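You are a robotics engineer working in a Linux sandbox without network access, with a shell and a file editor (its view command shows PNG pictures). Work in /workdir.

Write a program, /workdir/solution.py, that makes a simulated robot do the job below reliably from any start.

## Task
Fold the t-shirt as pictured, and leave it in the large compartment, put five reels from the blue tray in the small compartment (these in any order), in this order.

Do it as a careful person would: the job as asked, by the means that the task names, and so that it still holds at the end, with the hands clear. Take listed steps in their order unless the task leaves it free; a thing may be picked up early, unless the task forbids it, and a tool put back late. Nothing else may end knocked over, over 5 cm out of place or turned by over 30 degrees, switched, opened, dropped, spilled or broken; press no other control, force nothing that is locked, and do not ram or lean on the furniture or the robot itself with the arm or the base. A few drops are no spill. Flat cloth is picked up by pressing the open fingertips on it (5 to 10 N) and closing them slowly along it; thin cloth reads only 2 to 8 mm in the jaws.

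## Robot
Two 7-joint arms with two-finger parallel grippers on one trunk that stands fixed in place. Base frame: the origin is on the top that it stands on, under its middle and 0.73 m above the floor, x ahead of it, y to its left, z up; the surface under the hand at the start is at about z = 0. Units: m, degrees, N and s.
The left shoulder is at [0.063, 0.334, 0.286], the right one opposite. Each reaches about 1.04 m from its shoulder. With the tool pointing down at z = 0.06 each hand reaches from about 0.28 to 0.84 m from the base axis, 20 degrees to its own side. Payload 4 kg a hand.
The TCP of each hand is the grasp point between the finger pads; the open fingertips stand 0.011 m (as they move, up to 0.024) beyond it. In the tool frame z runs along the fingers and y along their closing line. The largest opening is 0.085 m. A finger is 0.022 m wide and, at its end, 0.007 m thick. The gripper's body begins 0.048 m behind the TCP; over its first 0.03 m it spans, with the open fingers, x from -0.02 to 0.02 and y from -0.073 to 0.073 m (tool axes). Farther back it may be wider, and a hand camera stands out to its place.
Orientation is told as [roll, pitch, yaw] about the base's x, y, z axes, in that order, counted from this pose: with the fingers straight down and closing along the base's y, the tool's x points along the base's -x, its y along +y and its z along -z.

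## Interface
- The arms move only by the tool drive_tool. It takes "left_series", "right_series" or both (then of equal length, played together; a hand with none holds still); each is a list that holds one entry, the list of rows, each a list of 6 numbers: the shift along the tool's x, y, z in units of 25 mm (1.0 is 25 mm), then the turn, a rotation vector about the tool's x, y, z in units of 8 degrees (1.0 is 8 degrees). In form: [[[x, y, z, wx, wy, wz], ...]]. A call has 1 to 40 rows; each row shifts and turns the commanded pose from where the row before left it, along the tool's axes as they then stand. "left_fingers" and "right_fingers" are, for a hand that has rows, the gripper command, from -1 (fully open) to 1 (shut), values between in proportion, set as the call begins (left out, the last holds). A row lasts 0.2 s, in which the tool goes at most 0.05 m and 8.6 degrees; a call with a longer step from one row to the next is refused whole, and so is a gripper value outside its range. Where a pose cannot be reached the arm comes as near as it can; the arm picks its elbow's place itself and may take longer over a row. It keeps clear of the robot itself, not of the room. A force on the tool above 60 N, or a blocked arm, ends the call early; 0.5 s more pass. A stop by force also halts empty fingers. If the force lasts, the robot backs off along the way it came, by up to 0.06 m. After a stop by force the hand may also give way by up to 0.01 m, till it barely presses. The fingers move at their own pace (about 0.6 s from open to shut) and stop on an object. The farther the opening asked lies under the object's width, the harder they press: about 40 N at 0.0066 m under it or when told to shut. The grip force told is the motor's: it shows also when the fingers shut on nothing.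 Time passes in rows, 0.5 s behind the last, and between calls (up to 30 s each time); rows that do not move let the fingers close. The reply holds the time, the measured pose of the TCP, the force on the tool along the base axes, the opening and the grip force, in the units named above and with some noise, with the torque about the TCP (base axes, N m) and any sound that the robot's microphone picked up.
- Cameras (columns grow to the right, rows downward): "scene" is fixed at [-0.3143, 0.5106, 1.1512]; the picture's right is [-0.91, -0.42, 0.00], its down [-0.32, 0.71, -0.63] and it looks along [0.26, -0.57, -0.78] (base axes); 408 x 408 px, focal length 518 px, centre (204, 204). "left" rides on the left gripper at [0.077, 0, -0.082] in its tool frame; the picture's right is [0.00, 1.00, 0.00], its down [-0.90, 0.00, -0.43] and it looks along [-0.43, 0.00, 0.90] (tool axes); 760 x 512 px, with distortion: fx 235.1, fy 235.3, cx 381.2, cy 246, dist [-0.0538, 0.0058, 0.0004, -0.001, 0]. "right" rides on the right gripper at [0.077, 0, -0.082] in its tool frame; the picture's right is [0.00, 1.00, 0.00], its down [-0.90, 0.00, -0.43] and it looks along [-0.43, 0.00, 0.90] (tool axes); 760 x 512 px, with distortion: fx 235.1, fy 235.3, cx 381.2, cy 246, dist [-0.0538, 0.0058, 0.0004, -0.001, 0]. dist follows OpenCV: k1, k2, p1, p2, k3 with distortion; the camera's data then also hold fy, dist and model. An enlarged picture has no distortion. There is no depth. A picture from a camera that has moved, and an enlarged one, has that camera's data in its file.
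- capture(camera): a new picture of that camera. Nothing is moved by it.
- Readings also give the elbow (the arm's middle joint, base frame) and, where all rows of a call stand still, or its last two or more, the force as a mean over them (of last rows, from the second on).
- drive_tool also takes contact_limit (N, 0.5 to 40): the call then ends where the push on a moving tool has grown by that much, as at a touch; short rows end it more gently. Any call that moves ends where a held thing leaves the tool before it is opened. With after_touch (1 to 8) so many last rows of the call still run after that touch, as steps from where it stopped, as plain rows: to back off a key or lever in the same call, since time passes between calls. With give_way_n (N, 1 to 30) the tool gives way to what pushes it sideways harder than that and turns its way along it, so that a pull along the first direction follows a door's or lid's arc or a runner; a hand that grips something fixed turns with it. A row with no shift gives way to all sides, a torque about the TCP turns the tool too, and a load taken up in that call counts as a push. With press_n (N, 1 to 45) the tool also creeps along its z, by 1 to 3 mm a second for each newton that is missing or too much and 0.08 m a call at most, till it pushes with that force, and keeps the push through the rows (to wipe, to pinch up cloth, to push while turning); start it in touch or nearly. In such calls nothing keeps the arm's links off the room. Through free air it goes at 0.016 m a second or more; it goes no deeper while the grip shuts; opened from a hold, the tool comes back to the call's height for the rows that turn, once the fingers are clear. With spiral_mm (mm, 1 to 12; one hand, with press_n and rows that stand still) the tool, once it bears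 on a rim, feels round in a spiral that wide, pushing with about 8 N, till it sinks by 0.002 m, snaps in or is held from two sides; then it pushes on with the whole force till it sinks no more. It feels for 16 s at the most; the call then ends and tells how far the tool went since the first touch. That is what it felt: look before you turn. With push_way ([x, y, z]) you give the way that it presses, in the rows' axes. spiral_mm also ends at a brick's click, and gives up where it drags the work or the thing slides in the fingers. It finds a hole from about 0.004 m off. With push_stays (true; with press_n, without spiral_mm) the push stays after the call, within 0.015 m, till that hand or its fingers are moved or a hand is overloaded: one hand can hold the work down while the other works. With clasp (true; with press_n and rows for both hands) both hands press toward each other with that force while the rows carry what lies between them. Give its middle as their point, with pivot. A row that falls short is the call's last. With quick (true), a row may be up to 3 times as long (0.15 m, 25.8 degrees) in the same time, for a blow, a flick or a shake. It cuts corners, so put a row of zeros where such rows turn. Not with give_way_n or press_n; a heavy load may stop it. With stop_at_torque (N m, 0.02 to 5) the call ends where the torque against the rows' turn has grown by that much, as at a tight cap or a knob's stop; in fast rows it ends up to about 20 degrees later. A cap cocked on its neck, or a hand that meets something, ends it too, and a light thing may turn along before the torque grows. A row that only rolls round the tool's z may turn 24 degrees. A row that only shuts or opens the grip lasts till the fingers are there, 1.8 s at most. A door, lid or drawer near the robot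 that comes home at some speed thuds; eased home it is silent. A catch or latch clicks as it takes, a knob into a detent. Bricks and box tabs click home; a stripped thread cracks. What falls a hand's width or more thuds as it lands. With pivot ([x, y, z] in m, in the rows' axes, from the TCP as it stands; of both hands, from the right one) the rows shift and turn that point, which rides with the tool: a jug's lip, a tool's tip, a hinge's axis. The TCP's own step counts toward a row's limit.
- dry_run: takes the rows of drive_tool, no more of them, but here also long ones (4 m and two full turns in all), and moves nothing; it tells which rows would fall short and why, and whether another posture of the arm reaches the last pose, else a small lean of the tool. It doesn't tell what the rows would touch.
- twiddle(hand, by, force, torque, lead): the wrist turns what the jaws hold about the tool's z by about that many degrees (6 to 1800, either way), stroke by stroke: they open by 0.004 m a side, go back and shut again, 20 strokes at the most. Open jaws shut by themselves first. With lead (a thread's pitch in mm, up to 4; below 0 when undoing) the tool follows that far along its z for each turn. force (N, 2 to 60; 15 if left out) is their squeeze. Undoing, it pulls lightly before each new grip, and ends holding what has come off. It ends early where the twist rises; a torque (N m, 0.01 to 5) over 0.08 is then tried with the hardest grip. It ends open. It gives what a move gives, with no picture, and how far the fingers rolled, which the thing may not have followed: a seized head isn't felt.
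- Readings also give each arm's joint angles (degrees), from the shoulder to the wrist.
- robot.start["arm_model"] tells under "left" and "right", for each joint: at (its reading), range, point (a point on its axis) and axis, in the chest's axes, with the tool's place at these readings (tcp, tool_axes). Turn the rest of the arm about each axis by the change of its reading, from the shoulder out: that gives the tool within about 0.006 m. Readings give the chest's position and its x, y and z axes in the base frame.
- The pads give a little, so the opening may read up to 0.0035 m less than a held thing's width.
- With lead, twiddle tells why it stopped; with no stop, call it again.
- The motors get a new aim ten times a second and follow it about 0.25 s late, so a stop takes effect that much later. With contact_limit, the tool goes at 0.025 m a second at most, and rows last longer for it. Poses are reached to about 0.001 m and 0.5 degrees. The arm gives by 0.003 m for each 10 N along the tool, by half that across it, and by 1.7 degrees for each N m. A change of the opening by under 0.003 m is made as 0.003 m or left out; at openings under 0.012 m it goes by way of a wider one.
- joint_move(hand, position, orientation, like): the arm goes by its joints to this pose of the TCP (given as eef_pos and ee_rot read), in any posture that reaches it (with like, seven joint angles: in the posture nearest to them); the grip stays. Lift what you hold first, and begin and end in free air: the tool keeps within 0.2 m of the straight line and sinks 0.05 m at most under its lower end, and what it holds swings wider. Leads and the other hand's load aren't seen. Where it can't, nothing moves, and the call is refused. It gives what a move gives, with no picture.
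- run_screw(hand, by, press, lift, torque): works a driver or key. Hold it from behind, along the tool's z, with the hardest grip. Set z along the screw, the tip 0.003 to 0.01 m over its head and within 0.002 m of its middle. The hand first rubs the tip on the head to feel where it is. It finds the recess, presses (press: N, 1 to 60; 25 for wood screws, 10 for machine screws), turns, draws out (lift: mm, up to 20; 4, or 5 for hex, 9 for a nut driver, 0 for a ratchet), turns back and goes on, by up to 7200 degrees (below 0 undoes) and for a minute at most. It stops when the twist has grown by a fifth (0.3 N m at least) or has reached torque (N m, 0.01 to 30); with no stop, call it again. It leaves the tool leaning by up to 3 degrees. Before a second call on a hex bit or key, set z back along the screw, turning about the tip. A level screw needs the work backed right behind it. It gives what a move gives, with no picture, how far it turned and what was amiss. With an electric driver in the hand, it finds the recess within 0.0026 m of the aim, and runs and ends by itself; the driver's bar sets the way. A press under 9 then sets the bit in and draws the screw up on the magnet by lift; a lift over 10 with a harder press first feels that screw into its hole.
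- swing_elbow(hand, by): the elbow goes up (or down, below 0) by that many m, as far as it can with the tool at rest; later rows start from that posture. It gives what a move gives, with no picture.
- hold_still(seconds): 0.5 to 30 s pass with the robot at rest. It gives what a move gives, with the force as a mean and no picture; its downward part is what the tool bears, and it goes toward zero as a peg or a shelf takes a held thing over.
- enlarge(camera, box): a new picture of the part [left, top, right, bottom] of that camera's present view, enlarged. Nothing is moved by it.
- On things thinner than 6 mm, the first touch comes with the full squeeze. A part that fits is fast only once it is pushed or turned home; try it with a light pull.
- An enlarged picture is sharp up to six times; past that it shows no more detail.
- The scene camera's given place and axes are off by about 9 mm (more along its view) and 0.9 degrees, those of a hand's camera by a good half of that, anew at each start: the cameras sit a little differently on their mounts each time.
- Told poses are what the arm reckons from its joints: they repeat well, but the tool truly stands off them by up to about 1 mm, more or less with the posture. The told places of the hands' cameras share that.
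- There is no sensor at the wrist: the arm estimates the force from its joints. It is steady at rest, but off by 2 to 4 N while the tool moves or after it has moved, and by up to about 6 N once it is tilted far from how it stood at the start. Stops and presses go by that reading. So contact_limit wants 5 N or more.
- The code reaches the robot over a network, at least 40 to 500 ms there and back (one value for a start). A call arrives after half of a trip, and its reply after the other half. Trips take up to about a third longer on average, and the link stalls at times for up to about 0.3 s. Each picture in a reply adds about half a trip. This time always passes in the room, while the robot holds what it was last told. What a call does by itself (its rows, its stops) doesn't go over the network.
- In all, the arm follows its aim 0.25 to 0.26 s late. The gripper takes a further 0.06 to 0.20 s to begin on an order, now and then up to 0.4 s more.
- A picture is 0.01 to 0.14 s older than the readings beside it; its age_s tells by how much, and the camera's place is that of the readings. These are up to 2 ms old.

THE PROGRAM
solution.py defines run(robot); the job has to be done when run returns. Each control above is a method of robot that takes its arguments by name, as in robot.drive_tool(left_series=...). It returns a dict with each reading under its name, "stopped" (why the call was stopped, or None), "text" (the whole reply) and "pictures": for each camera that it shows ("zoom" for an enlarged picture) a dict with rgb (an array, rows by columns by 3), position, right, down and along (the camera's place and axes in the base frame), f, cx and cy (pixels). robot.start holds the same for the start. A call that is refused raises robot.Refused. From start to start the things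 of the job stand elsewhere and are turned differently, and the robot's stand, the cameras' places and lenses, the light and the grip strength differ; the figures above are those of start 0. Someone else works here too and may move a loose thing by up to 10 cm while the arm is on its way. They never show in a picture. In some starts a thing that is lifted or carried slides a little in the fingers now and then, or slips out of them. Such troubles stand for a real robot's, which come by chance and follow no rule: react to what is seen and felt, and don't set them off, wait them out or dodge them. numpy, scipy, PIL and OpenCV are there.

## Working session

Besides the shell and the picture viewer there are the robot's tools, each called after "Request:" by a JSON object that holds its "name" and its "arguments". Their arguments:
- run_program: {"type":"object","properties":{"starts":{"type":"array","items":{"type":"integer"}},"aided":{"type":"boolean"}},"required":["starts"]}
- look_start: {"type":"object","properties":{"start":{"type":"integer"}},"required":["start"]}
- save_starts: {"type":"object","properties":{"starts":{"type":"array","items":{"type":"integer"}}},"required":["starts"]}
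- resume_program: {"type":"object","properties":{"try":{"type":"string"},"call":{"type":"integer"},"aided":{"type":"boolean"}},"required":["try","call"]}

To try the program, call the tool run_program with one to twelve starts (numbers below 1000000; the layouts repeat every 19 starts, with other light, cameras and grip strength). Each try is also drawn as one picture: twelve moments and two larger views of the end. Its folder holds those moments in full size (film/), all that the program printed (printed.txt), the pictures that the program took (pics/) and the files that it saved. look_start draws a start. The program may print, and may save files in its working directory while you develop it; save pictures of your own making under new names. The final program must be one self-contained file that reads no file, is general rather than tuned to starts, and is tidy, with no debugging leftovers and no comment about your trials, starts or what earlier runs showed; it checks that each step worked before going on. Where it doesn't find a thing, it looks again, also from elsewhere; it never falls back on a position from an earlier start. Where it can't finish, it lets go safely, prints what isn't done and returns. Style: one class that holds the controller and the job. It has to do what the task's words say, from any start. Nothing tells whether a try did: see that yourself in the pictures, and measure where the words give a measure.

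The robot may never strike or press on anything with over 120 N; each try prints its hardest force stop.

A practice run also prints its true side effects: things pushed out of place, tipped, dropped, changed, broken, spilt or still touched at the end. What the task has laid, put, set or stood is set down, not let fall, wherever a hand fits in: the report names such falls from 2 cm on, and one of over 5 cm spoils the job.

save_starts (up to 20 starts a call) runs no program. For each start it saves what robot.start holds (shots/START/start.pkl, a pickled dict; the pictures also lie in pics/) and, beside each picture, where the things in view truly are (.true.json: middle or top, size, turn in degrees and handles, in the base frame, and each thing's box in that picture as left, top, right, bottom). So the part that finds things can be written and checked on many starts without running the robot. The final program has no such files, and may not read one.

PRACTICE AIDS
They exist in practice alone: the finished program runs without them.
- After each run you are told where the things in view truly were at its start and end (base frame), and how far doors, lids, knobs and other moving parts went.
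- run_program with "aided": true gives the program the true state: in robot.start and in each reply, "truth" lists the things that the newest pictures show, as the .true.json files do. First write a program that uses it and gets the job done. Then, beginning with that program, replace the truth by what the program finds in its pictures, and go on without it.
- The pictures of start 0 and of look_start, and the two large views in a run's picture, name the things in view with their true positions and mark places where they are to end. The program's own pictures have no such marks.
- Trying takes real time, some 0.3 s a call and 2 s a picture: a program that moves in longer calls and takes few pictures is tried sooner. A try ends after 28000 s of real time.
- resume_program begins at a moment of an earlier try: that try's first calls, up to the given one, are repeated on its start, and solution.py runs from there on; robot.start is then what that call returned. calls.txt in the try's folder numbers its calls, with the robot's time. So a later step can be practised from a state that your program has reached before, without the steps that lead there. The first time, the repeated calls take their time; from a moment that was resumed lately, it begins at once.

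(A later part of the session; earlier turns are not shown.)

```bash
cd /workdir && cat src/90_job.py && cat dev.py && cat exp20.py
```

```text
    # ------------------------------------------------------------ the job

    def let_go(self):
        """Set down what the hands hold where they are, and lift them off."""
        for hand in HANDS:
            if self.holds(hand):
                position = self.pose(hand)[0]
                if position[2] > 0.12:
                    self.drive({hand: [at(position, 0.12)]}, 0.1)
                self.drive({hand: [at(position, TIPS + 0.004)]}, contact_limit=8)
        self.jaws({hand: min(self.gap(hand) + 0.02, OPEN) for hand in HANDS})
        for hand in HANDS:
            self.lift_off(hand)

    def attempt(self, what, step):
        """Run a step. If it fails, let go, tell what is not done, and return False."""
        try:
            step()
            return True
        except Failed as trouble:
            print(f"Not done: {what} ({trouble}).")
            try:
                self.let_go()
            except Failed:
                print("The hands could not be lifted off.")
            return False

    def stow_shirt(self):
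        flaws = self.pack_shirt()
        if flaws:
            print("Not done: the shirt is in the tray, but " + ", and ".join(flaws) + ".")

    def stow_reels(self):
        count = self.pack_reels()
        if count < 5:
            raise Failed(f"only {count} of them are there")

    def return_tray(self):
        self.rest()
        self.slide_tray(self.home["kit tray"])

    def work(self):
        if not (self.attempt("finding the things", self.survey)
                and self.attempt("moving the leaflet aside", self.park_leaflet)
                and self.attempt("folding the shirt into the large compartment", self.stow_shirt)
                and self.attempt("putting five reels into the small compartment", self.stow_reels)):
            print("The job is not finished.")
        if "kit tray" in self.home:
            self.attempt("putting the kit tray back", self.return_tray)
        if "leaflet" in self.home:
            self.attempt("putting the leaflet back", self.return_leaflet)
        self.attempt("taking the hands away", self.rest)


def run(robot):
    Packer(robot).work()
import sys,os,time,glob,pickle,json
import numpy as np, cv2
def build(root='/workdir/src'):
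    return ''.join(open(f).read() for f in sorted(glob.glob(root+'/*.py')))
exec(compile(build(),'built','exec'),globals())
def save(p,im): cv2.imwrite(p,np.ascontiguousarray(im[...,::-1] if im.ndim==3 else im))
def load(p):
    c=json.load(open(p.replace('.png','.json')))
    for k in('position','right','down','along'): c[k]=np.array(c[k])
    c['rgb']=cv2.imread(p)[...,::-1].copy(); return c
def ortho(c,x0=-0.1,x1=0.7,y0=-0.8,y1=0.45,res=0.002,z=0):
    X,Y=np.meshgrid(np.arange(x1,x0,-res),np.arange(y1,y0,-res),indexing='ij')
    uv=project(c,np.stack([X,Y,np.full_like(X,z)],-1)).astype(np.float32)
    return cv2.remap(c['rgb'],uv[...,0],uv[...,1],cv2.INTER_CUBIC)
def grid(im,x1=0.7,y1=0.45,res=0.002,step=0.1):
    im=im.copy()
    for k in np.arange(-2,2,step):
        r=int(round((x1-k)/res)); c=int(round((y1-k)/res))
        if 0<=r<im.shape[0]: im[r,::6]=(0,0,255); cv2.putText(im,f'{k:.2f}',(2,r-2),0,0.35,(0,0,255),1)
        if 0<=c<im.shape[1]: im[::6,c]=(0,0,255); cv2.putText(im,f'{k:.2f}',(c+2,10),0,0.35,(0,0,255),1)
    return im
def runno():
    import re; return int(re.search(r'runs/(\d+)',os.getcwd()).group(1))
def stno():
    import re; return int(re.search(r'start(\d+)',os.getcwd()).group(1))
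def truth0(name,st=None):
    st=stno() if st is None else st
    for c in('scene','left','right'):
        for t in json.load(open(f'/workdir/shots/{st%19}/pics/000_{c}.true.json'))['things']:
            if name in t['name']: return t
    if name=='kit tray':
        t,d=(truth0('large comp',st),LARGE) if truth0('large comp',st) else (truth0('small comp',st),SMALL)
        t=dict(t or dict(top=[0.22,-0.57],yaw=-90)); t['centre']=list(np.array(t['top'][:2])-d*heading(t['yaw']+90)); return t

import traceback, functools
def short(a):
    if isinstance(a,np.ndarray):
        if a.ndim==1 and len(a)<=12: return '['+','.join(f'{v:.3f}' for v in a)+']'
        return f'<{a.shape}>'
    if isinstance(a,(float,np.floating)): return f'{a:.3f}'
    if isinstance(a,(list,tuple)): return '('+','.join(map(short,a[:6]))+')'
    if isinstance(a,dict): return '{'+','.join(f'{k}:{short(v)}' for k,v in list(a.items())[:2])+'}'
    if isinstance(a,SimpleNamespace):
        if hasattr(a,'name'): return a.name
        if hasattr(a,'widths'): return f'pose{short(a.pose)} w{mm(a.widths)} near{mm(a.near)} far{mm(a.far)}'
        return 'shirt'
    if callable(a): return 'f'
    return str(a)[:80]
def mm(a): return str((np.array(a)*1000).round().astype(int).tolist()).replace(', ',',')
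D=None
def px(sh,p): return tuple(((sh.view.corner-np.asarray(p)[:2])[::-1]*1000).round().astype(int).tolist())
def resave(sh):
    if hasattr(sh,'file'): cv2.imwrite(sh.file,sh.im[:600,170:970,::-1],[cv2.IMWRITE_JPEG_QUALITY,88])
_shirt_in,_free_hem,_free_sleeves,_settle,_tip_near,_refine,_search,_reels_in=shirt_in,free_hem,free_sleeves,settle,tip_near,refine,search,reels_in
def shirt_in(cam,*a):
    sh=_shirt_in(cam,*a)
    if D is not None:
        if sh is None: D.log('   no shirt')
        else:
            sh.im=sh.view.rgb.copy()
            for p in sh.border[::2]: sh.im[px(sh,p)[1]%sh.im.shape[0],px(sh,p)[0]%sh.im.shape[1]]=(0,255,0)
            sh.file=f's{D.n:03d}.jpg'; resave(sh)
            D.log(f'   shirt {sh.file} mid{mm(sh.middle)} area {sh.mask.sum()/1e6:.3f} print {(sh.pale&sh.mask).sum()/1e6/PRINT_AREA:.2f}')
    return sh
def overlay(sh,corners,pose,col):
    if hasattr(sh,'im'):
        P=placed(pose,corners)
        for a,b in zip(P,P[1:]): cv2.line(sh.im,px(sh,a),px(sh,b),col,1)
        resave(sh)
def free_hem(sh):
    r=_free_hem(sh)
    if D is not None:
        D.log(f'   match 4 hem {short(r)}')
        if r is not None: overlay(sh,[(0,-0.16),(0,0.16)],r,(0,0,255))
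    return r
def free_sleeves(sh):
    r=_free_sleeves(sh)
    if D is not None: D.log(f'   sleeves {short(r)}')
    return r
def settle(sh,corners,pose):
    r=_settle(sh,corners,pose)
    if D is not None: D.log(f'   settle {len(corners)} {short(r[0])} {r[1]:.2f}'); overlay(sh,corners,r[0],(0,255,255))
    return r
def tip_near(sh,guess,*a):
    r=_tip_near(sh,guess,*a)
    if D is not None:
        D.log(f'   tip guess{mm(guess)} -> {mm(r)}')
        if hasattr(sh,'im'): cv2.circle(sh.im,px(sh,r),4,(255,0,0),1); resave(sh)
    return r
def refine(thing,cams,pose):
    r=_refine(thing,cams,pose)
    if D is not None: D.log(f'   refine {thing.name} {short(pose)} -> {short(r)}', D.true(thing.name))
    return r
def search(thing,cams):
    r=_search(thing,cams)
    if D is not None: D.log(f'   search {thing.name} {short(r)}')
    return r
def reels_in(cam,area):
    r=_reels_in(cam,area)
    if D is not None: D.log(f'   reels {mm(r)}', 'true '+mm([t['centre'][:2] for t in D.truth or [] if t['name']=='reel']) if D.truth else '')
    return r
KEEP=('models','chest','shut','mounts','wood','place','home','reels')
def states(run):
    out={}
    with open(f'/workdir/runs/{run}/states.pkl','rb') as f:
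        while True:
            try: n,z=pickle.load(f)
            except EOFError: return out
            out[n]=z
class Dev(Packer):
    def __init__(s,robot,resume=None):
        global D
        D=s; s.logf=open('log.txt','w',buffering=1); s.n=0; s.t0=time.time(); s.truth=robot.start.get('truth'); s.depth=0; s.sf=open('states.pkl','wb'); s.last=''
        if resume:
            z=states(resume[0])[resume[1]]; robot.start['arm_model']=z['models']; robot.start.setdefault('chest position',z['chest'])
        super().__init__(robot)
        if resume: s.__dict__.update(z); s.n=resume[1]
    def log(s,*a): print(*a,file=s.logf)
    def true(s,name):
        for t in s.truth or []:
            if name in t['name']:
                a=(t['yaw']+180)%180-90; c=np.array(t['centre'][:2])
                if name=='leaflet': c=c-0.0965*heading(a)
                return f'true {short(np.r_[c,a])}'
        return ''
    def dump(s): pickle.dump((s.n,{k:v for k,v in s.__dict__.items() if k not in('robot','state','logf','sf','truth','n','depth','last','t0')}),s.sf); s.sf.flush()
    def call(s,name,**k):
        s.dump()
        r=super().call(name,**k); s.n+=1
        hs=[h for h in HANDS if h+'_series' in k or k.get('hand')==h]
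        for h in hs:
            s.log(f"#{s.n} {r['time']:.0f}s/{time.time()-s.t0:.0f} {h[0]}{'J' if name=='joint_move' else ''} {mm(r[h+'_eef_pos'])} {[int(round(a)) for a in r[h+'_ee_rot']]} F{[int(round(f)) for f in r[h+'_wrist_force']]} g{r[h+'_finger_gap']*1000:.1f} q{[int(a) for a in r[h+'_joint angles']]}".replace(', ',','), ('STOP '+r['stopped'][:70]) if r['stopped'] else '')
        if not hs: s.log(f"#{s.n} {r['time']:.0f}s {name} {k.get('camera','')}")
        ex=[l for l in r['text'].split('\n') if not l.startswith(('left','right','time','chest','stopped')) and 'so far' not in l and 'pics/' not in l and l.strip() and l!='taken' and 'of its own' not in l]
        if ex: s.log('   !!',str(ex)[:200])
        if r.get('truth'):
            s.truth=r['truth']
            for t in s.truth:
                if 'shirt' in t['name']:
                    l=f"   S top {mm(t['top_z'])} own {mm(t['own_corners'])} neck {mm(t['neck'])} open {t['lies_open']}"
                    if l!=s.last: s.log(l)
                    s.last=l
        return r
    def go(s,f):
        try: f()
        except Exception: s.log(traceback.format_exc()); print(traceback.format_exc()[-600:])
        s.dump()
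def traced(name):
    f=getattr(Packer,name)
    def g(s,*a,**k):
        s.log(f"{'>'*(s.depth+1)} {name} @{s.n} {s.state['time']:.0f}s "+' '.join(map(short,a))); s.depth+=1
        try:
            r=f(s,*a,**k)
            if r is not None: s.log(f"{'<'*s.depth} {name} {short(r)}")
            return r
        except Failed as e:
            s.log(f"{'<'*s.depth} {name} FAILED @{s.n} {e}"); raise
        finally: s.depth-=1
    setattr(Dev,name,g)
import inspect as _i
QUIET='pose gap tips holds base forward awkwardness way_round call drive move finger_command jaws strain easy fingers_at travel rest_pose lift_off rest take_stand raw_picture corrected picture spot confirm overview tray_grip check_hold carry facing touch_down span straight_up tip_grip arc large in_small slot_pose reel_grip attempt work see_shirt approach __init__ release'.split()
for _n,_f in list(Packer.__dict__.items()):
    if _i.isfunction(_f) and _n not in QUIET and not _n.startswith('_'): traced(_n)
def pic_of(run,n):
    """the corrected picture that call n of a run took"""
    calls=[l.split() for l in open(f'/workdir/runs/{run}/calls.txt')]
    P=sorted(f for f in glob.glob(f'/workdir/runs/{run}/pics/*.png') if not os.path.basename(f).startswith('000_'))
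    shots=[int(c[0]) for c in calls if c[-1] in('capture','enlarge')]
    f=P[len(P)-1-shots[::-1].index(n)] if len(P)<len(shots) else P[shots.index(n)]
    hand=[l.split()[3] for l in open(f'/workdir/runs/{run}/log.txt') if l.startswith(f'#{n} ')][0]
    S=states(run); z=S[max(S)]; cam=Packer.prepared(load(f)); cam['file']=f
    return dict(remounted(cam,z['mounts'][hand]),wood=z['wood'][hand],tint=chroma(cam['rgb'],0.7)-z['wood'][hand])
def sub(p,a,b):
    p='/workdir/src/'+[f for f in sorted(os.listdir('/workdir/src')) if f.startswith(p)][0]
    s=open(p).read(); assert s.count(a)==1,(p,s.count(a),a); open(p,'w').write(s.replace(a,b))
import sys; sys.path.insert(0,'/workdir')
import dev
from dev import *
dev.PATIENCE=800
def run(robot):
    s=Dev(robot)
    s.go(s.work)
```

```bash
cd /workdir && cat src/16_shirt.py src/70_spread.py
```

```text
# ---------------------------------------------------------------- seeing the shirt
# The shirt's own frame begins in the middle of its hem; x runs to the collar, y to the left.

HEM_HALF, LENGTH = 0.16, 0.435
SLEEVE_TIP = (0.32, 0.247)
LEFT_HALF = [(0.0, HEM_HALF), (0.257, HEM_HALF), (0.25, 0.213), SLEEVE_TIP, (0.39, 0.137), (0.422, 0.064),
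             (LENGTH, 0.052), (0.42, 0.02)]
RIGHT_HALF = [(x, -y) for x, y in LEFT_HALF[::-1]]
WHOLE = LEFT_HALF + RIGHT_HALF + LEFT_HALF[:1]
PRINT_AREA = 0.003                  # of the pale print on its front
PACKET = (0.22, 0.18)               # its length and width when folded
SHOULDERS = 0.17                    # the width to fold them to; they spread when the packet is turned over


def shirt_in(cam, z=0.003):
    """The shirt in a picture: its region, its border with the outward normals, and its print."""
    view = top_view(cam, (0.0, WALL, -0.75, 0.42), z)
    red, blue = np.moveaxis(view.tint, -1, 0)
    pink = view.seen & (red > 0.06) & (red < 0.75) & (blue + 0.4 * red > 0.36) & (blue > 0.6 * red + 0.05)
    pink = largest(opened(pink, 3))
    if pink.sum() < 2000:
        return None
    light, weight = (cv2.blur(pink * image, (81, 81)) for image in (view.light, np.float32(1)))
    pale = (red < -0.04) & (red > -0.28) & (blue > 0.1) & (view.light * weight > 1.15 * light + 0.1)
    mask = ndimage.binary_fill_holes(largest(closed(pink | pale & closed(pink, 30), 2)))
    cells = max(cv2.findContours(mask.astype(np.uint8), cv2.RETR_EXTERNAL, cv2.CHAIN_APPROX_NONE)[0], key=len)[:, 0]
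    border = view.xy[cells[:, 1], cells[:, 0]]
    step = np.roll(border, -6, axis=0) - np.roll(border, 6, axis=0)
    normals = np.c_[step[:, 1], -step[:, 0]] / np.maximum(np.linalg.norm(step, axis=1, keepdims=True), 1e-9)
    clear = sample(view, view.seen, border + 0.004 * normals) > 0.5
    return SimpleNamespace(view=view, mask=mask, border=border[clear][::2], normals=normals[clear][::2],
                           middle=view.xy[mask].mean(0), area=mask.sum() * view.res ** 2, pale=opened(pale, 2))


def chain(corners):
    """Points every 5 mm along a clockwise chain of corners, with their outward normals."""
    points, normals = [], []
    for a, b in zip(np.array(corners[:-1]), np.array(corners[1:])):
        count = max(int(np.linalg.norm(b - a) / 0.005), 1)
        points += [a + (b - a) * (k + 0.5) / count for k in range(count)]
        normals += [left_of(unit(b - a))] * count
    return np.array(points), np.array(normals)


def settle(shirt, corners, pose):
    """Draw a part of the shirt's pattern onto its border. Returns the pose and the share that fits."""
    points, normals = chain(corners)
    tree = cKDTree(np.c_[shirt.border, 0.015 * shirt.normals])
    for reach in (0.025, 0.018, 0.014, 0.011, 0.01):
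        here, outward = placed(pose, points), placed((0, 0, pose[2]), normals)
        distance, index = tree.query(np.c_[here, 0.015 * outward])
        near = distance < reach
        if near.sum() < 10:
            return pose, 0.0
        lever = here - pose[:2]
        rows = np.c_[outward, np.radians(lever[:, 0] * outward[:, 1] - lever[:, 1] * outward[:, 0])][near]
        gaps = np.sum((shirt.border[index] - here) * outward, 1)[near]
        pose = pose + np.linalg.solve(rows.T @ rows + np.diag([0.1, 0.1, 1e-7]), rows.T @ gaps)
    return pose, near.mean()


def corners_of(shirt):
    """The sharp corners of the shirt's border, and the share of cloth around each."""
    around = disc(0.035 / shirt.view.res)
    shares = sample(shirt.view, cv2.filter2D(shirt.mask.astype(np.float32), -1, around / around.sum()), shirt.border)
    found = []
    for k in np.argsort(shares)[:max(np.sum(shares < 0.4), 1)]:
        if all(np.linalg.norm(shirt.border[k] - shirt.border[j]) > 0.05 for j in found):
            found.append(k)
    return shirt.border[found], shares[found]


def edge_between(shirt, a, b):
    """The way from the line between two corners into the cloth, and how far that way the border lies along it."""
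    inward = left_of(unit(b - a))
    inward *= np.sign(inward @ (shirt.middle - a))
    steps = np.arange(-0.03, 0.1, 0.001)
    points = a + np.linspace(0.1, 0.9, 40)[:, None, None] * (b - a) + steps[:, None] * inward
    return inward, steps[np.argmax(sample(shirt.view, shirt.mask, points) > 0.5, axis=1)]


def free_hem(shirt):
    """The shirt's pose, if a straight edge as long as its hem faces the robot."""
    edges = []
    for a, b in combinations(corners_of(shirt)[0], 2):
        inward, depths = edge_between(shirt, a, b)
        odd = abs(np.linalg.norm(b - a) - 2 * HEM_HALF + 0.01)
        if odd < 0.026 and -0.023 < depths.min() and depths.max() < 0.014 and abs(bearing(inward)) < 72:
            edges.append((odd + np.ptp(depths) + 0.0002 * abs(bearing(inward)), np.r_[(a + b) / 2, bearing(inward)]))
    return min(edges, key=lambda edge: edge[0])[1] if edges and shirt.area > 0.05 else None


def outermost(shirt, degrees):
    return shirt.border[np.argmax(shirt.border @ heading(degrees))]


def free_tip(shirt):
    """A sharp corner on the shirt's near side."""
    corners, shares = corners_of(shirt)
    return corners[np.argmin(shares + 0.7 * corners[:, 0] + (corners[:, 0] > 0.5))]


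def free_sleeves(shirt):
    """The tips of both sleeves, left and right, if the shirt lies as it falls from a sleeve and a hem corner."""
    tip = free_tip(shirt)
    hem, sleeve = sorted([outermost(shirt, 60), outermost(shirt, -60)], key=lambda corner: np.linalg.norm(corner - tip))
    if (np.linalg.norm(sleeve - tip) > 0.405 and 0.24 < np.linalg.norm(hem - tip) < 0.365
            and edge_between(shirt, tip, hem)[1].max() > 0.027):
        return sorted([tip, sleeve], key=lambda corner: -corner[1])
    return None


def tip_near(shirt, guess, way, radius):
    """The point of the border within this radius that lies farthest this way."""
    near = shirt.border[np.linalg.norm(shirt.border - guess, axis=1) < radius]
    if not len(near):
        raise Failed("a corner of the shirt is not where it should be")
    return near[np.argmax(near @ way)]


def bite(shirt, tip, depth=0.017):
    """The point this deep in the cloth from one of its tips."""
    cloth = shirt.view.xy[shirt.mask]
    return tip + depth * unit(cloth[np.linalg.norm(cloth - tip, axis=1) < 0.04].mean(0) - tip)


def flaps(depth, res):
    """How much cloth stands out from the bulk of a heap around each place, given the depth inside its border."""
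    radius = min(0.06, 0.8 * depth.max())
    out = np.maximum(ndimage.distance_transform_edt(depth < radius) * res - radius, 0) * (depth > 0)
    return ndimage.gaussian_filter(out, 0.02 / res)


def print_share(shirt, pose, start, end):
    """How much of the print shows on the shirt's middle line, from start to end."""
    x, y = own(pose, shirt.view.xy[shirt.pale]).T
    return np.sum((x > start) & (x < end) & (np.abs(y) < 0.06)) * shirt.view.res ** 2 / PRINT_AREA


def extent(shirt, pose, starts, way):
    """How far the cloth goes this way from points on it; all in the frame of that pose."""
    steps = np.arange(0, 0.5, 0.001)
    points = placed(pose, np.array(starts, float)[:, None] + steps[:, None] * np.array(way))
    return steps[np.argmin(sample(shirt.view, shirt.mask, points) > 0.5, axis=1)]


def lies_flat(shirt, pose):
    """Whether the shirt lies spread out at this pose, with room to fold it. Its cuffs may be tucked under."""
    pattern = np.array(WHOLE, np.float32)
    beyond = max(-cv2.pointPolygonTest(pattern, point, True) for point in own(pose, shirt.border).tolist())
    sleeves = min(extent(shirt, pose, [(0.31, 0.0)], (0, s))[0] for s in (1, -1))
    return (beyond < 0.02 and sleeves > 0.17
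            and 0.14 < pose[0] < 0.185 and abs(pose[1] - MIDDLE) < 0.03 and abs(pose[2]) < 7)


def oblong(shirt, pose, length):
    """Measure a folded shirt that lies about at this pose and is about this long.

    Returns its pose (the middle of its near end), its widths from near to far, and where
    it begins and ends along lines from its right side to its left.
    """
    along, across = np.linspace(0.02, length - 0.03, 9), np.linspace(-0.068, 0.068, 9)
    for _ in range(3):
        left, right = (extent(shirt, pose, np.c_[along, 0 * along], (0, s)) for s in (1, -1))
        slope, shift = least_squares(lambda k: k[0] * along + k[1] - (left - right) / 2, [0.0, 0.0],
                                     loss="soft_l1", f_scale=0.002).x
        pose = np.r_[placed(pose, (0, shift)), pose[2] + np.degrees(np.arctan(slope))]
        near, far = (length / 2 + s * extent(shirt, pose, np.c_[0 * across + length / 2, across], (s, 0))
                     for s in (-1, 1))
        start = np.median(near)
        pose = np.r_[placed(pose, (start, 0)), pose[2]]
    return SimpleNamespace(pose=pose, widths=left + right, near=near - start, far=far - start)

    # ------------------------------------------------------------ taking hold of cloth

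    def touch_down(self, goals):
        """Lower the fingertips to these poses, or only till they bear on thick cloth."""
        for _ in goals:
            if not self.drive({hand: [goal] for hand, goal in goals.items()}, 0.05, contact_limit=20):
                return
            for hand in goals:
                push = self.state[hand + "_wrist_force"][2]
                if push > 15:
                    goals[hand] = raised(self.pose(hand), 0.0002 * (push - 10))
        self.drive({hand: [goal] for hand, goal in goals.items()}, 0.02)

    def pinch(self, grips, gap=0.032, height=0.1):
        """Press the open fingertips on the cloth and close them; the grips have the tips on the bench."""
        self.travel({hand: raised(grip, 0.03) for hand, grip in grips.items()}, dict.fromkeys(grips, gap), height)
        for clearance in (-0.0005, -0.0015, -0.0025):
            self.touch_down({hand: raised(grip, clearance + np.abs(grip[1][2, :2]) @ (0.008, 0.4 * gap))
                             for hand, grip in grips.items()})
            self.jaws(dict.fromkeys(grips, 0))
            grips = {hand: grip for hand, grip in grips.items() if not self.holds(hand)}
            if not grips:
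                return
            self.move({hand: [raised(grip, 0.03)] for hand, grip in grips.items()}, 0.1)
            self.jaws(dict.fromkeys(grips, gap))
        self.check_hold(grips)

    def check_hold(self, hands):
        for hand in hands:
            if not self.holds(hand):
                raise Failed(f"the {hand} hand has no hold of the cloth")

    def carry(self, steps, speed=0.2, spin=40.0, **options):
        """Take cloth through these steps."""
        self.move(together(steps), speed, spin, **options)
        self.check_hold(steps[0])

    def release(self, hands, stroke=(0.0, 0.0), gaps=(0.04, 0.04)):
        """Let cloth go, stroking its edge down along the way; the jaws open to the first gap, then to the second."""
        self.jaws(dict.fromkeys(hands, gaps[0]))
        self.move({hand: [self.pose(hand)[0] + at(stroke, 0.004), self.pose(hand)[0] + at(1.1 * np.array(stroke), 0.07)]
                   for hand in hands}, 0.12, gaps=dict.fromkeys(hands, gaps[1]))

    def facing(self, x, z, half, lean=0.0):
        """Both hands over the middle of the bench, so far to either side, with their cameras inward."""
        return {hand: self.fingers_at(hand, (x, MIDDLE + s * half), z, (0, -s), (lean, 0.0))
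                for hand, s in SIDE.items()}

    def straight_up(self, z):
        return {hand: self.fingers_at(hand, self.tips(hand)[:2], z, self.pose(hand)[1][:2, 0]) for hand in HANDS}

    def span(self):
        return np.linalg.norm(self.tips("left") - self.tips("right"))

    # ------------------------------------------------------------ spreading the shirt

    def draw_out(self, hand):
        """Let the shirt hang from one hand, and lay it out along the wall as a rope whose end trails."""
        s = SIDE[hand]
        start = -0.22 if hand == "left" else 0.04

        def step(x, along, z):
            return {hand: self.fingers_at(hand, (x, start + s * along), z, (0, -s))}
        x, y, z = self.tips(hand)
        lifted = self.way_round(hand, self.pose(hand), step(x, max(s * (y - start), 0.0), max(z, 0.3))[hand])
        self.carry([{hand: lifted}, step(0.47, 0.0, 0.54)], 0.28, 50, rest=2)
        self.carry([step(0.49, 0.2, 0.42), step(0.5, 0.39, 0.23), step(0.5, 0.56, 0.07)], 0.28, 50)

    def lay_down(self, hands):
        """Lower held cloth to the bench and let it go."""
        high = {hand: [raised(self.pose(hand), 0.025 - self.tips(hand)[2])]
                for hand in hands if self.tips(hand)[2] > 0.04}
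        if high:
            self.drive(high)
        self.release(hands)

    def first_hold(self, shirt, target=None, hand="left"):
        """Take the shirt as near to the target as there is room, or else at its largest flap. Returns the hand."""
        depth = ndimage.distance_transform_edt(shirt.mask) * shirt.view.res
        inner = depth > 0.013
        points = shirt.view.xy[inner]
        worth = flaps(depth, shirt.view.res)[inner] if target is None else -np.linalg.norm(points - target, axis=1)
        worth -= np.abs((np.abs(own(self.place["kit tray"], points)) - TRAY[:2]).max(1)) < 0.035
        for post, room in [(reel, 0.07) for reel in self.reels] + [((0, 0), 0.13), (self.base("right"), 0.13)]:
            worth -= np.linalg.norm(points - post, axis=1) < room
        worth -= points[:, 0] > 0.565
        x, y = points[np.argmax(worth)]
        hand = "right" if y < -0.34 else "left" if y > 0.08 else hand
        if hand == "right":
            self.rest()
        self.pinch({hand: self.fingers_at(hand, (min(x, 0.565), y), 0.0, (0, -SIDE[hand]), level=True)}, 0.04, 0.18)
        return hand

    def tip_grip(self, hand, shirt, tip):
        x, y = bite(shirt, tip)
        return self.fingers_at(hand, (min(x, 0.568), y), 0.0, (0, -SIDE[hand]), level=True)

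    def shake_out(self, hand):
        """Hang the shirt from one lowest point after another, till the hands hold two far corners."""
        for turns in range(5):
            other = HANDS[1 - HANDS.index(hand)]
            self.draw_out(hand)
            rope = shirt_in(self.overview(other))
            if rope is None:
                raise Failed("the shirt is out of sight")
            distances = np.linalg.norm(rope.border - self.tips(hand)[:2], axis=1)
            length = distances.max() + 0.6 * self.tips(hand)[2]
            if length < 0.445 - 0.02 * max(turns - 1, 0):
                self.lay_down([hand])
                self.rest(hand)
            self.pinch({other: self.tip_grip(other, rope, rope.border[np.argmax(distances)])}, 0.036)
            if self.holds(hand):
                return self.lay_between(length - 0.02)
            hand = other
        raise Failed("the shirt does not unfold")

    def lay_between(self, span):
        """Lift the shirt between hands so far apart, and lay what hangs from them toward the robot."""
        half = min(span, 0.46) / 2
        way = [self.facing(x, z, half) for x, z in ((0.38, 0.41), (0.235, 0.385), (0.48, 0.08), (0.56, 0.016))]
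        self.carry([self.straight_up(0.2)] + way, 0.23)
        self.release(HANDS)

    def lay_by_sleeves(self, shirt, tips):
        """Take the tips of both sleeves, and lay the shirt with its hem free."""
        self.rest()
        self.pinch({hand: self.tip_grip(hand, shirt, tip) for hand, tip in zip(HANDS, tips)}, 0.036)
        self.lay_between(self.span() + 0.01)

    def lay_by_hem(self, shirt, pose):
        """Hang the shirt from its hem's corners, and lay it with the collar toward the wall."""
        grips = {}
        for hand, s in SIDE.items():
            along, inward = heading(pose[2]), heading(pose[2] - s * 90)
            corner = tip_near(shirt, placed(pose, (0.0, s * HEM_HALF)), -along - inward, 0.035)
            grips[hand] = self.fingers_at(hand, corner + 0.01 * along + 0.015 * inward, 0.0, inward, level=True)
        self.rest()
        self.pinch(grips)
        half = min(self.span(), 0.292) / 2
        self.carry([self.straight_up(0.13)] + [self.facing(x, z, half, lean) for x, z, lean in (
            (0.41, 0.465, 0.0), (0.595, 0.44, 0.45), (0.595, 0.4, 0.45), (0.525, 0.33, 0.3), (0.37, 0.18, 0.0))], 0.22)
        self.carry([self.facing(x, z, half) for x, z in ((0.26, 0.08), (0.188, 0.018))])
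        self.release(HANDS)

    @staticmethod
    def where_to_hold(shirt, face_up):
        """Where to take the shirt for a shake-out, and with which hand.

        It keeps its face as long as the left hand takes its left side.
        """
        if shirt.area < 0.05:
            return None, "left"
        if shirt.border[:, 0].min() < 0.21:
            return outermost(shirt, 150), "right" if face_up else "left"
        tip = free_tip(shirt)
        return tip, max(HANDS, key=lambda hand: np.linalg.norm(outermost(shirt, 60 * SIDE[hand]) - tip))

    def spread(self, fresh):
        """Work the shirt till it lies flat and face down; one that is not fresh is shaken out first. Returns its pose.

        A shake-out leaves a sleeve free, a lay by the sleeves frees the hem, a lay by the hem spreads it.
        """
        untried = {"sleeves", "hem", "fold"} if fresh else set()
        while self.state["time"] < PATIENCE:
            shirt = self.see_shirt()
            pose, share = settle(shirt, WHOLE, np.array([0.165, MIDDLE, 0.0]))
            face_up = share > 0.4 and print_share(shirt, pose, 0.2, 0.35) > 0.4
            hem = free_hem(shirt)
            sleeves = free_sleeves(shirt) if hem is None or abs(hem[2]) > 14 else None
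            if "fold" in untried and share > 0.65 and not face_up and lies_flat(shirt, pose):
                return pose
            try:
                if "sleeves" in untried and sleeves is not None and min(tip[0] for tip in sleeves) > 0.22:
                    untried.remove("sleeves")
                    self.lay_by_sleeves(shirt, sleeves)
                elif "hem" in untried and hem is not None and all(
                        0.22 < x < 0.595 and -0.42 < y < 0.12 for x, y in placed(hem, [(0, -0.155), (0, 0.155)])):
                    untried.remove("hem")
                    self.lay_by_hem(shirt, hem)
                else:
                    untried = {"sleeves", "hem", "fold"}
                    self.shake_out(self.first_hold(shirt, *self.where_to_hold(shirt, face_up)))
            except Failed as trouble:
                self.recover(trouble)
        raise Failed("the shirt would not lie flat")

    def put_down_cloth(self):
        """After a miss or a slip: lay down what the hands still hold."""
        holding = [hand for hand in HANDS if self.holds(hand)]
        empty = [hand for hand in HANDS if hand not in holding]
        if empty:
            self.jaws({hand: max(self.gap(hand), 0.04) for hand in empty})
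        for hand in empty:
            self.lift_off(hand)
        if len(holding) == 1 and self.tips(holding[0])[2] > 0.13:
            self.rest(*empty)
            self.draw_out(holding[0])
        if holding:
            self.lay_down(holding)

    def recover(self, trouble):
        """Go on after a step with the cloth that did not work out."""
        print(f"Trying again: {trouble}")
        for _ in range(3):
            try:
                return self.put_down_cloth()
            except Failed:
                continue
        self.let_go()
```

```bash
cd /workdir && cat src/50_motion.py src/55_posture.py src/60_look.py
```

```text
class Packer:
    """The controller and the job."""

    def __init__(self, robot):
        self.robot = robot
        self.state = robot.start
        self.models = robot.start["arm_model"]
        self.chest = np.array(robot.start["chest position"])
        self.shut = dict.fromkeys(HANDS, False)
        self.mounts, self.wood = {}, {}
        self.place, self.home = {}, {}      # where the leaflet and the kit tray are, and belong
        self.reels = []

    # ------------------------------------------------------------ arm model

    def pose(self, hand):
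        return np.array(self.state[hand + "_eef_pos"]), rpy(*self.state[hand + "_ee_rot"])

    def gap(self, hand):
        return self.state[hand + "_finger_gap"]

    def tips(self, hand):
        position, rot = self.pose(hand)
        return position + TIPS * rot[:, 2]

    def holds(self, hand):
        return self.shut[hand] and self.gap(hand) > 0.001

    def base(self, hand):
        return np.array(self.models[hand]["point"][0][:2]) + self.chest[:2]

    def forward(self, hand, joints):
        """TCP, tool axes, and the points and axes of the joints."""
        model = self.models[hand]
        rot, shift = np.eye(3), self.chest.copy()
        points, axes = [], []
        for point, axis, zero, angle in zip(model["point"], model["axis"], model["at"], joints):
            points.append(rot @ point + shift)
            axes.append(rot @ axis)
            rot = rot @ turn(axis, angle - zero)
            shift = points[-1] - rot @ point
        return (rot @ model["tcp"] + shift, rot @ np.transpose(model["tool_axes"]),
                np.array(points), np.array(axes))

    def awkwardness(self, hand, poses):
        """By how many degrees the arm would overstep its easy ranges, following these poses with the least motion."""
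        joints = np.array(self.state[hand + "_joint angles"], float)
        low, high = np.transpose(self.models[hand]["range"]) + np.outer([1, -1], [15, 10, 80, 6, 15, 2, 15])
        worst = 0.0
        for position, rot in poses:
            for _ in range(2):
                tcp, axes, points, hinges = self.forward(hand, joints)
                error = np.r_[position - tcp, 0.3 * rotvec(rot @ axes.T)]
                jac = np.vstack([np.cross(hinges, tcp - points).T, 0.3 * hinges.T])
                step = jac.T @ np.linalg.solve(jac @ jac.T + 2e-4 * np.eye(6), error)
                joints = joints + np.clip(np.degrees(step), -25, 25)
            worst = max(worst, np.max(low - joints), np.max(joints - high))
        return worst + np.sum(np.maximum(low - joints, 0) + np.maximum(joints - high, 0))

    # ------------------------------------------------------------ motion

    @staticmethod
    def between(start, end, turns=0):
        """A function 0..1 -> pose from start to end, with the length and the angle of that way."""
        (p0, r0), (p1, r1) = start, end
        axis = np.cross(r0[:, 2], r1[:, 2])
        lean = np.degrees(np.arctan2(np.linalg.norm(axis), r0[:, 2] @ r1[:, 2]))
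        axis = unit(axis)
        rest = (turn(axis, lean) @ r0).T @ r1
        spin = np.degrees(np.arctan2(rest[1, 0], rest[0, 0])) + 360 * turns

        def pose(t):
            return p0 + t * (p1 - p0), turn(axis, t * lean) @ r0 @ turn(UP, t * spin)
        return pose, np.linalg.norm(p1 - p0), np.hypot(lean, spin)

    def way_round(self, hand, start, end):
        """The waypoint for the pose end, with the hand rolling the way that suits its wrist."""
        ways = {turns: self.between(start, end, turns) for turns in (0, 1, -1)}
        costs = {}
        for turns in sorted(ways, key=lambda k: ways[k][2])[:2]:
            pose, length, angle = ways[turns]
            steps = np.linspace(0, 1, int(max(length / 0.05, angle / 12)) + 2)
            costs[turns] = self.awkwardness(hand, map(pose, steps)) + 0.03 * angle
            if costs[turns] < 5.4:
                break
        return (*end, min(costs, key=costs.get))

    def call(self, name, **arguments):
        try:
            self.state = {**self.state, **getattr(self.robot, name)(**arguments)}
        except self.robot.Refused as refusal:
            raise Failed(f"{name} was refused: {refusal}")
        return self.state

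    def drive(self, paths, speed=0.2, spin=40.0, gaps=None, rest=0, **options):
        """Take the hands through their waypoints together. Returns why it stopped early, or None.

        A waypoint is a position, or (position, tool axes), or (position, tool axes, whole turns on the way).
        """
        legs = {}
        for hand, waypoints in paths.items():
            last, legs[hand] = self.pose(hand), []
            for waypoint in waypoints:
                if not isinstance(waypoint, tuple):
                    waypoint = (waypoint, last[1])
                end = (np.asarray(waypoint[0], float), waypoint[1])
                legs[hand].append(self.between(last, end, *waypoint[2:]))
                last = end
        times = {hand: np.array([max(length / speed, angle / spin, 1e-3) for _, length, angle in leg])
                 for hand, leg in legs.items()}
        if len({len(t) for t in times.values()}) == 1:
            times = dict.fromkeys(times, np.max(list(times.values()), axis=0))
        count = int(np.ceil(max(t.sum() for t in times.values()) / 0.2))
        rows = {}
        for hand, leg in legs.items():
            ends = np.r_[0, np.cumsum(times[hand])]
            marks = np.interp(np.linspace(0, ends[-1], count + 1), ends, np.arange(len(ends)))
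            poses = [leg[i][0](m - i) for m in marks for i in [min(int(m), len(leg) - 1)]]
            if min(wall_room(*pose) for pose in poses) < min(wall_room(*poses[0]), 0.0) - 0.004:
                raise Failed(f"the {hand} hand would touch the wall")
            rows[hand] = [np.r_[r0.T @ (p1 - p0) / 0.025, np.degrees(rotvec(r0.T @ r1)) / 8].tolist()
                          for (p0, r0), (p1, r1) in zip(poses, poses[1:])] + [[0.0] * 6] * rest
        if speed > 0.24 or spin > 42:
            options["quick"] = True
        for hand, gap in (gaps or {}).items():
            options[hand + "_fingers"] = self.finger_command(hand, gap)
        for first in range(0, count + rest, 40):
            series = {hand + "_series": [r[first:first + 40]] for hand, r in rows.items()}
            if self.call("drive_tool", **series, **options)["stopped"]:
                return self.state["stopped"]
        return None

    def move(self, paths, *pace, **options):
        """The same, for a way on which nothing should stop the hands."""
        stopped = self.drive(paths, *pace, **options)
        if stopped:
            raise Failed(stopped)
        for hand, waypoints in paths.items():
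            goal = waypoints[-1][0] if isinstance(waypoints[-1], tuple) else waypoints[-1]
            if np.linalg.norm(self.pose(hand)[0] - goal) > 0.02:
                raise Failed("an arm fell short of its goal")

    def feel_to(self, hand, goal):
        """Go gently to a pose, unless the hand is stopped twice by a touch. Returns how far off it ends."""
        for _ in range(2):
            if not self.drive({hand: [goal]}, contact_limit=10):
                break
        return np.linalg.norm(self.pose(hand)[0] - goal[0])

    def finger_command(self, hand, gap):
        self.shut[hand] = gap == 0
        return float(np.clip(1 - 2 * gap / OPEN, -1, 1))

    def jaws(self, gaps, rows=1, **options):
        """Set the openings with the arms at rest."""
        for hand, gap in gaps.items():
            options[hand + "_series"] = [[[0.0] * 6] * rows]
            options[hand + "_fingers"] = self.finger_command(hand, gap)
        self.call("drive_tool", **options)

    def strain(self, hand, tcp, along):
        """How far (m) the wrist lies outside its easy room, for fingers pointing these ways."""
        wrist = tcp - WRIST * along
        flat = wrist[..., :2] - self.base(hand)
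        radius = np.linalg.norm(flat, axis=-1)
        rise = wrist[..., 2] - self.chest[2]
        span = np.hypot(radius, rise)
        bend = np.arccos(np.clip((span ** 2 + FOREARM ** 2 - UPPER_ARM ** 2) / (2 * span * FOREARM), -1, 1))
        slope = np.arctan2(rise, radius) - bend
        outward = np.sum(along[..., :2] * flat, axis=-1) / radius
        kink = np.degrees(np.arccos(np.clip(outward * np.cos(slope) + along[..., 2] * np.sin(slope), -1, 1)))
        excess = [0.22 - radius, 0.258 - span, span - 0.705, (kink - 108) / 200,
                  wrist[..., 0] - (WALL - 0.06), 0.14 - np.hypot(wrist[..., 0], wrist[..., 1])]
        return sum(np.maximum(e, 0) for e in excess)

    def easy(self, hand, tcp, closing, camera=None, lean=(0.0, 0.0), level=False):
        """A pose with the fingers as near to pointing down as the arm allows with ease.

        closing is the level closing line, camera the side on which the camera should ride,
        lean the wanted level part of the fingers' way. With level, both tips stay equally high.
        """
        tcp, closing = np.asarray(tcp, float), unit(closing[:2])
        steps = np.arange(-0.9, 0.901, 0.03)
        across, lengthwise = np.meshgrid(steps, [0.0] if level else steps)
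        flat = (across[..., None] * left_of(closing) + lengthwise[..., None] * closing).reshape(-1, 2)
        flat = flat[np.linalg.norm(flat, axis=1) < 0.95]
        along = np.c_[flat, -np.sqrt(1 - np.sum(flat ** 2, axis=1))]
        cost = np.sum((flat - lean) ** 2, axis=1) + 30 * self.strain(hand, tcp, along)
        rot = tool(along[np.argmin(cost)], at(closing, 0))
        if camera is None:
            camera = tcp[:2] - self.base(hand)
        rot = flip_if(rot, rot[:2, 0] @ np.asarray(camera)[:2] < 0)
        return tcp, rot

    def fingers_at(self, hand, xy, z, camera, lean=(0.0, 0.0), level=False):
        """An easy pose with the closed fingertips at this place and the camera on this side."""
        camera = np.asarray(camera, float)
        return with_tips_at(xy, z, self.easy(hand, at(xy, z + TIPS), left_of(camera), camera, lean, level)[1])

    def travel(self, goals, gaps=None, height=0.2):
        """Take empty hands to these poses, crossing the bench no lower than height."""
        paths = {}
        for hand, (position, rot) in goals.items():
            lifted = raised(self.pose(hand), max(height - self.pose(hand)[0][2], 0.0))
            over = at(position, max(position[2], height)), rot
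            paths[hand] = [lifted, self.way_round(hand, lifted, over), position]
        self.move(paths, 0.36, 75.0, gaps=gaps)

    def rest_pose(self, hand):
        return np.array([0.45, 0.28 if hand == "left" else -0.55, 0.3]), rpy(yaw=180)

    def set_upright(self, hand, position, rot, inward=0.0):
        """Go by the joints to a pose in free air, arriving with the elbow over the arm, or so many degrees inward."""
        swing = bearing(position[:2] - WRIST * rot[:2, 2] - self.base(hand))
        roll = (swing - bearing(rot[:, 0]) + 180) % 360 - 180
        like = [inward - SIDE[hand] * swing, 20.0, inward, 85.0, 0.0, 75.0, SIDE[hand] * roll]
        angles = Rotation.from_matrix(rot @ DOWN).as_euler("xyz", degrees=True)
        self.call("joint_move", hand=hand, position=position.tolist(), orientation=angles.tolist(),
                  like=[float(np.clip(a, -174, 174)) for a in like])

    def lift_off(self, hand):
        """Lift an empty hand off the bench, easing its wrist on the way."""
        position, rot = self.pose(hand)
        if position[2] < 0.12:
            roll = SIDE[hand] * self.state[hand + "_joint angles"][6]
            rot = turn(UP, roll - np.clip(roll, -130, 130)) @ rot
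            self.drive({hand: [self.easy(hand, [min(position[0], 0.54), position[1], 0.16], rot[:, 1], rot[:, 0])]})

    def rest(self, *hands):
        """Take empty hands to their own sides, high over the bench."""
        self.take_stand({hand: self.rest_pose(hand) for hand in hands or HANDS}, 0.15)

    def take_stand(self, goals, height):
        """Take empty hands to poses in free air, and bring up an elbow that has swung aside."""
        away = {hand: goal for hand, goal in goals.items() if np.linalg.norm(self.pose(hand)[0] - goal[0]) > 0.01}
        if away:
            try:
                self.travel(away, height=height)
            except Failed:
                for hand in away:
                    self.lift_off(hand)
        for hand, goal in goals.items():
            joints = self.state[hand + "_joint angles"]
            if np.linalg.norm(self.pose(hand)[0] - goal[0]) > 0.02:
                self.set_upright(hand, *goal)
            elif max(abs(joints[2]), abs(joints[4])) > 35:
                with suppress(Failed):
                    self.set_upright(hand, *goal)
    # ------------------------------------------------------------ looking

    def raw_picture(self, hand, box=None):
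        reply = self.call("enlarge", camera=hand, box=box) if box else self.call("capture", camera=hand)
        return self.prepared(reply["pictures"]["zoom" if box else hand])

    @staticmethod
    def prepared(picture):
        cam = dict(picture, **{key: np.array(picture[key], float) for key in ("position", "right", "down", "along")})
        cam["free"] = free_of_gripper(cam)
        return cam

    def corrected(self, hand, cam):
        return dict(remounted(cam, self.mounts[hand]), wood=self.wood[hand],
                    tint=chroma(cam["rgb"], 0.7) - self.wood[hand])

    def picture(self, hand, box=None):
        return self.corrected(hand, self.raw_picture(hand, box))

    def survey(self):
        """Look around with both hands: learn how the cameras sit, and find the rigid things."""
        self.take_stand({hand: (np.array([0.33, -0.175 + s * 0.345, 0.33]), DOWN) for hand, s in SIDE.items()}, 0.35)
        pictures = [(hand, self.raw_picture(hand)) for hand in HANDS]
        for x, out, z, side, lean in ((0.30, 0.02, 0.27, 125, (0.35, -0.25)), (0.36, -0.02, 0.36, 70, (-0.2, -0.3)),
                                      (0.28, 0.04, 0.25, 15, (0.1, 0.1)), (0.33, 0.0, 0.33, -40, (0.2, -0.35)),
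                                      (0.30, 0.0, 0.33, 0, (0.3, 0.0))):
            paths = {}
            for hand, s in SIDE.items():
                camera = heading(-s * side)
                goal = self.easy(hand, [x, -0.2 + s * (0.3 + out), z], left_of(camera), camera, (lean[0], s * lean[1]))
                paths[hand] = [self.way_round(hand, self.pose(hand), goal)]
            self.drive(paths, 0.3, 70, dict.fromkeys(HANDS, OPEN))
            pictures += [(hand, self.raw_picture(hand)) for hand in HANDS]
        self.mounts = mount_offsets(pictures)
        for hand in HANDS:
            self.wood[hand] = np.median([wood_colour(cam) for h, cam in pictures if h == hand], axis=0)
        cams = [self.corrected(hand, cam) for hand, cam in pictures]
        self.reels = reels_in(cams[2], (0.0, 0.5, -0.05, 0.38))
        for thing, y in ((LEAFLET, -0.25), (KIT_TRAY, -0.55)):
            if not self.spot(thing, cams[-2:]):
                self.look_for(thing, y)

    def spot(self, thing, cams):
        """Search these pictures for a rigid thing, and note its place."""
        pose, score = search(thing, cams)
        pose = refine(thing, cams, pose) if score > 0.6 else None
        if pose is not None:
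            self.place[thing.name] = pose
        return pose is not None

    def look_for(self, thing, y):
        """Find a rigid thing that was last about at this y, looking from one place after another."""
        self.rest()
        for shift, z in ((0.0, 0.33), (0.15, 0.38), (-0.15, 0.38), (0.3, 0.35), (-0.3, 0.35)):
            there = float(np.clip(y + shift, -0.75, 0.15))
            hand = "left" if there > -0.2 else "right"
            self.travel({hand: self.easy(hand, [0.3, there, z], (0, 1), (1, 0), (0.3, 0))}, {hand: OPEN}, 0.33)
            found = self.spot(thing, [self.picture(hand)])
            self.rest(hand)
            if found:
                return
        raise Failed(f"the {thing.name} was not found")

    def confirm(self, thing, hand):
        """Whether the hand's camera, where it is, sees the thing about at its noted place."""
        pose = refine(thing, [self.picture(hand)], self.place[thing.name])
        if pose is not None:
            self.place[thing.name] = pose
        return pose is not None

    def overview(self, hand="left", y=MIDDLE):
        """A picture of the middle of the bench from straight above."""
        self.travel({hand: (np.array([0.375, y, 0.39]), rpy(0, 5, 0))}, {hand: OPEN})
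        return self.picture(hand, [140, 0, 620, 300])

    def see_shirt(self, z=0.003):
        """Clear the view and look at the shirt, whose edges are about at height z."""
        self.rest()
        for hand, y in (("left", MIDDLE), ("left", 0.05), ("right", -0.55)):
            shirt = shirt_in(self.overview(hand, y), z)
            if shirt:
                return shirt
            self.rest(hand)
        raise Failed("the shirt was not found")
```

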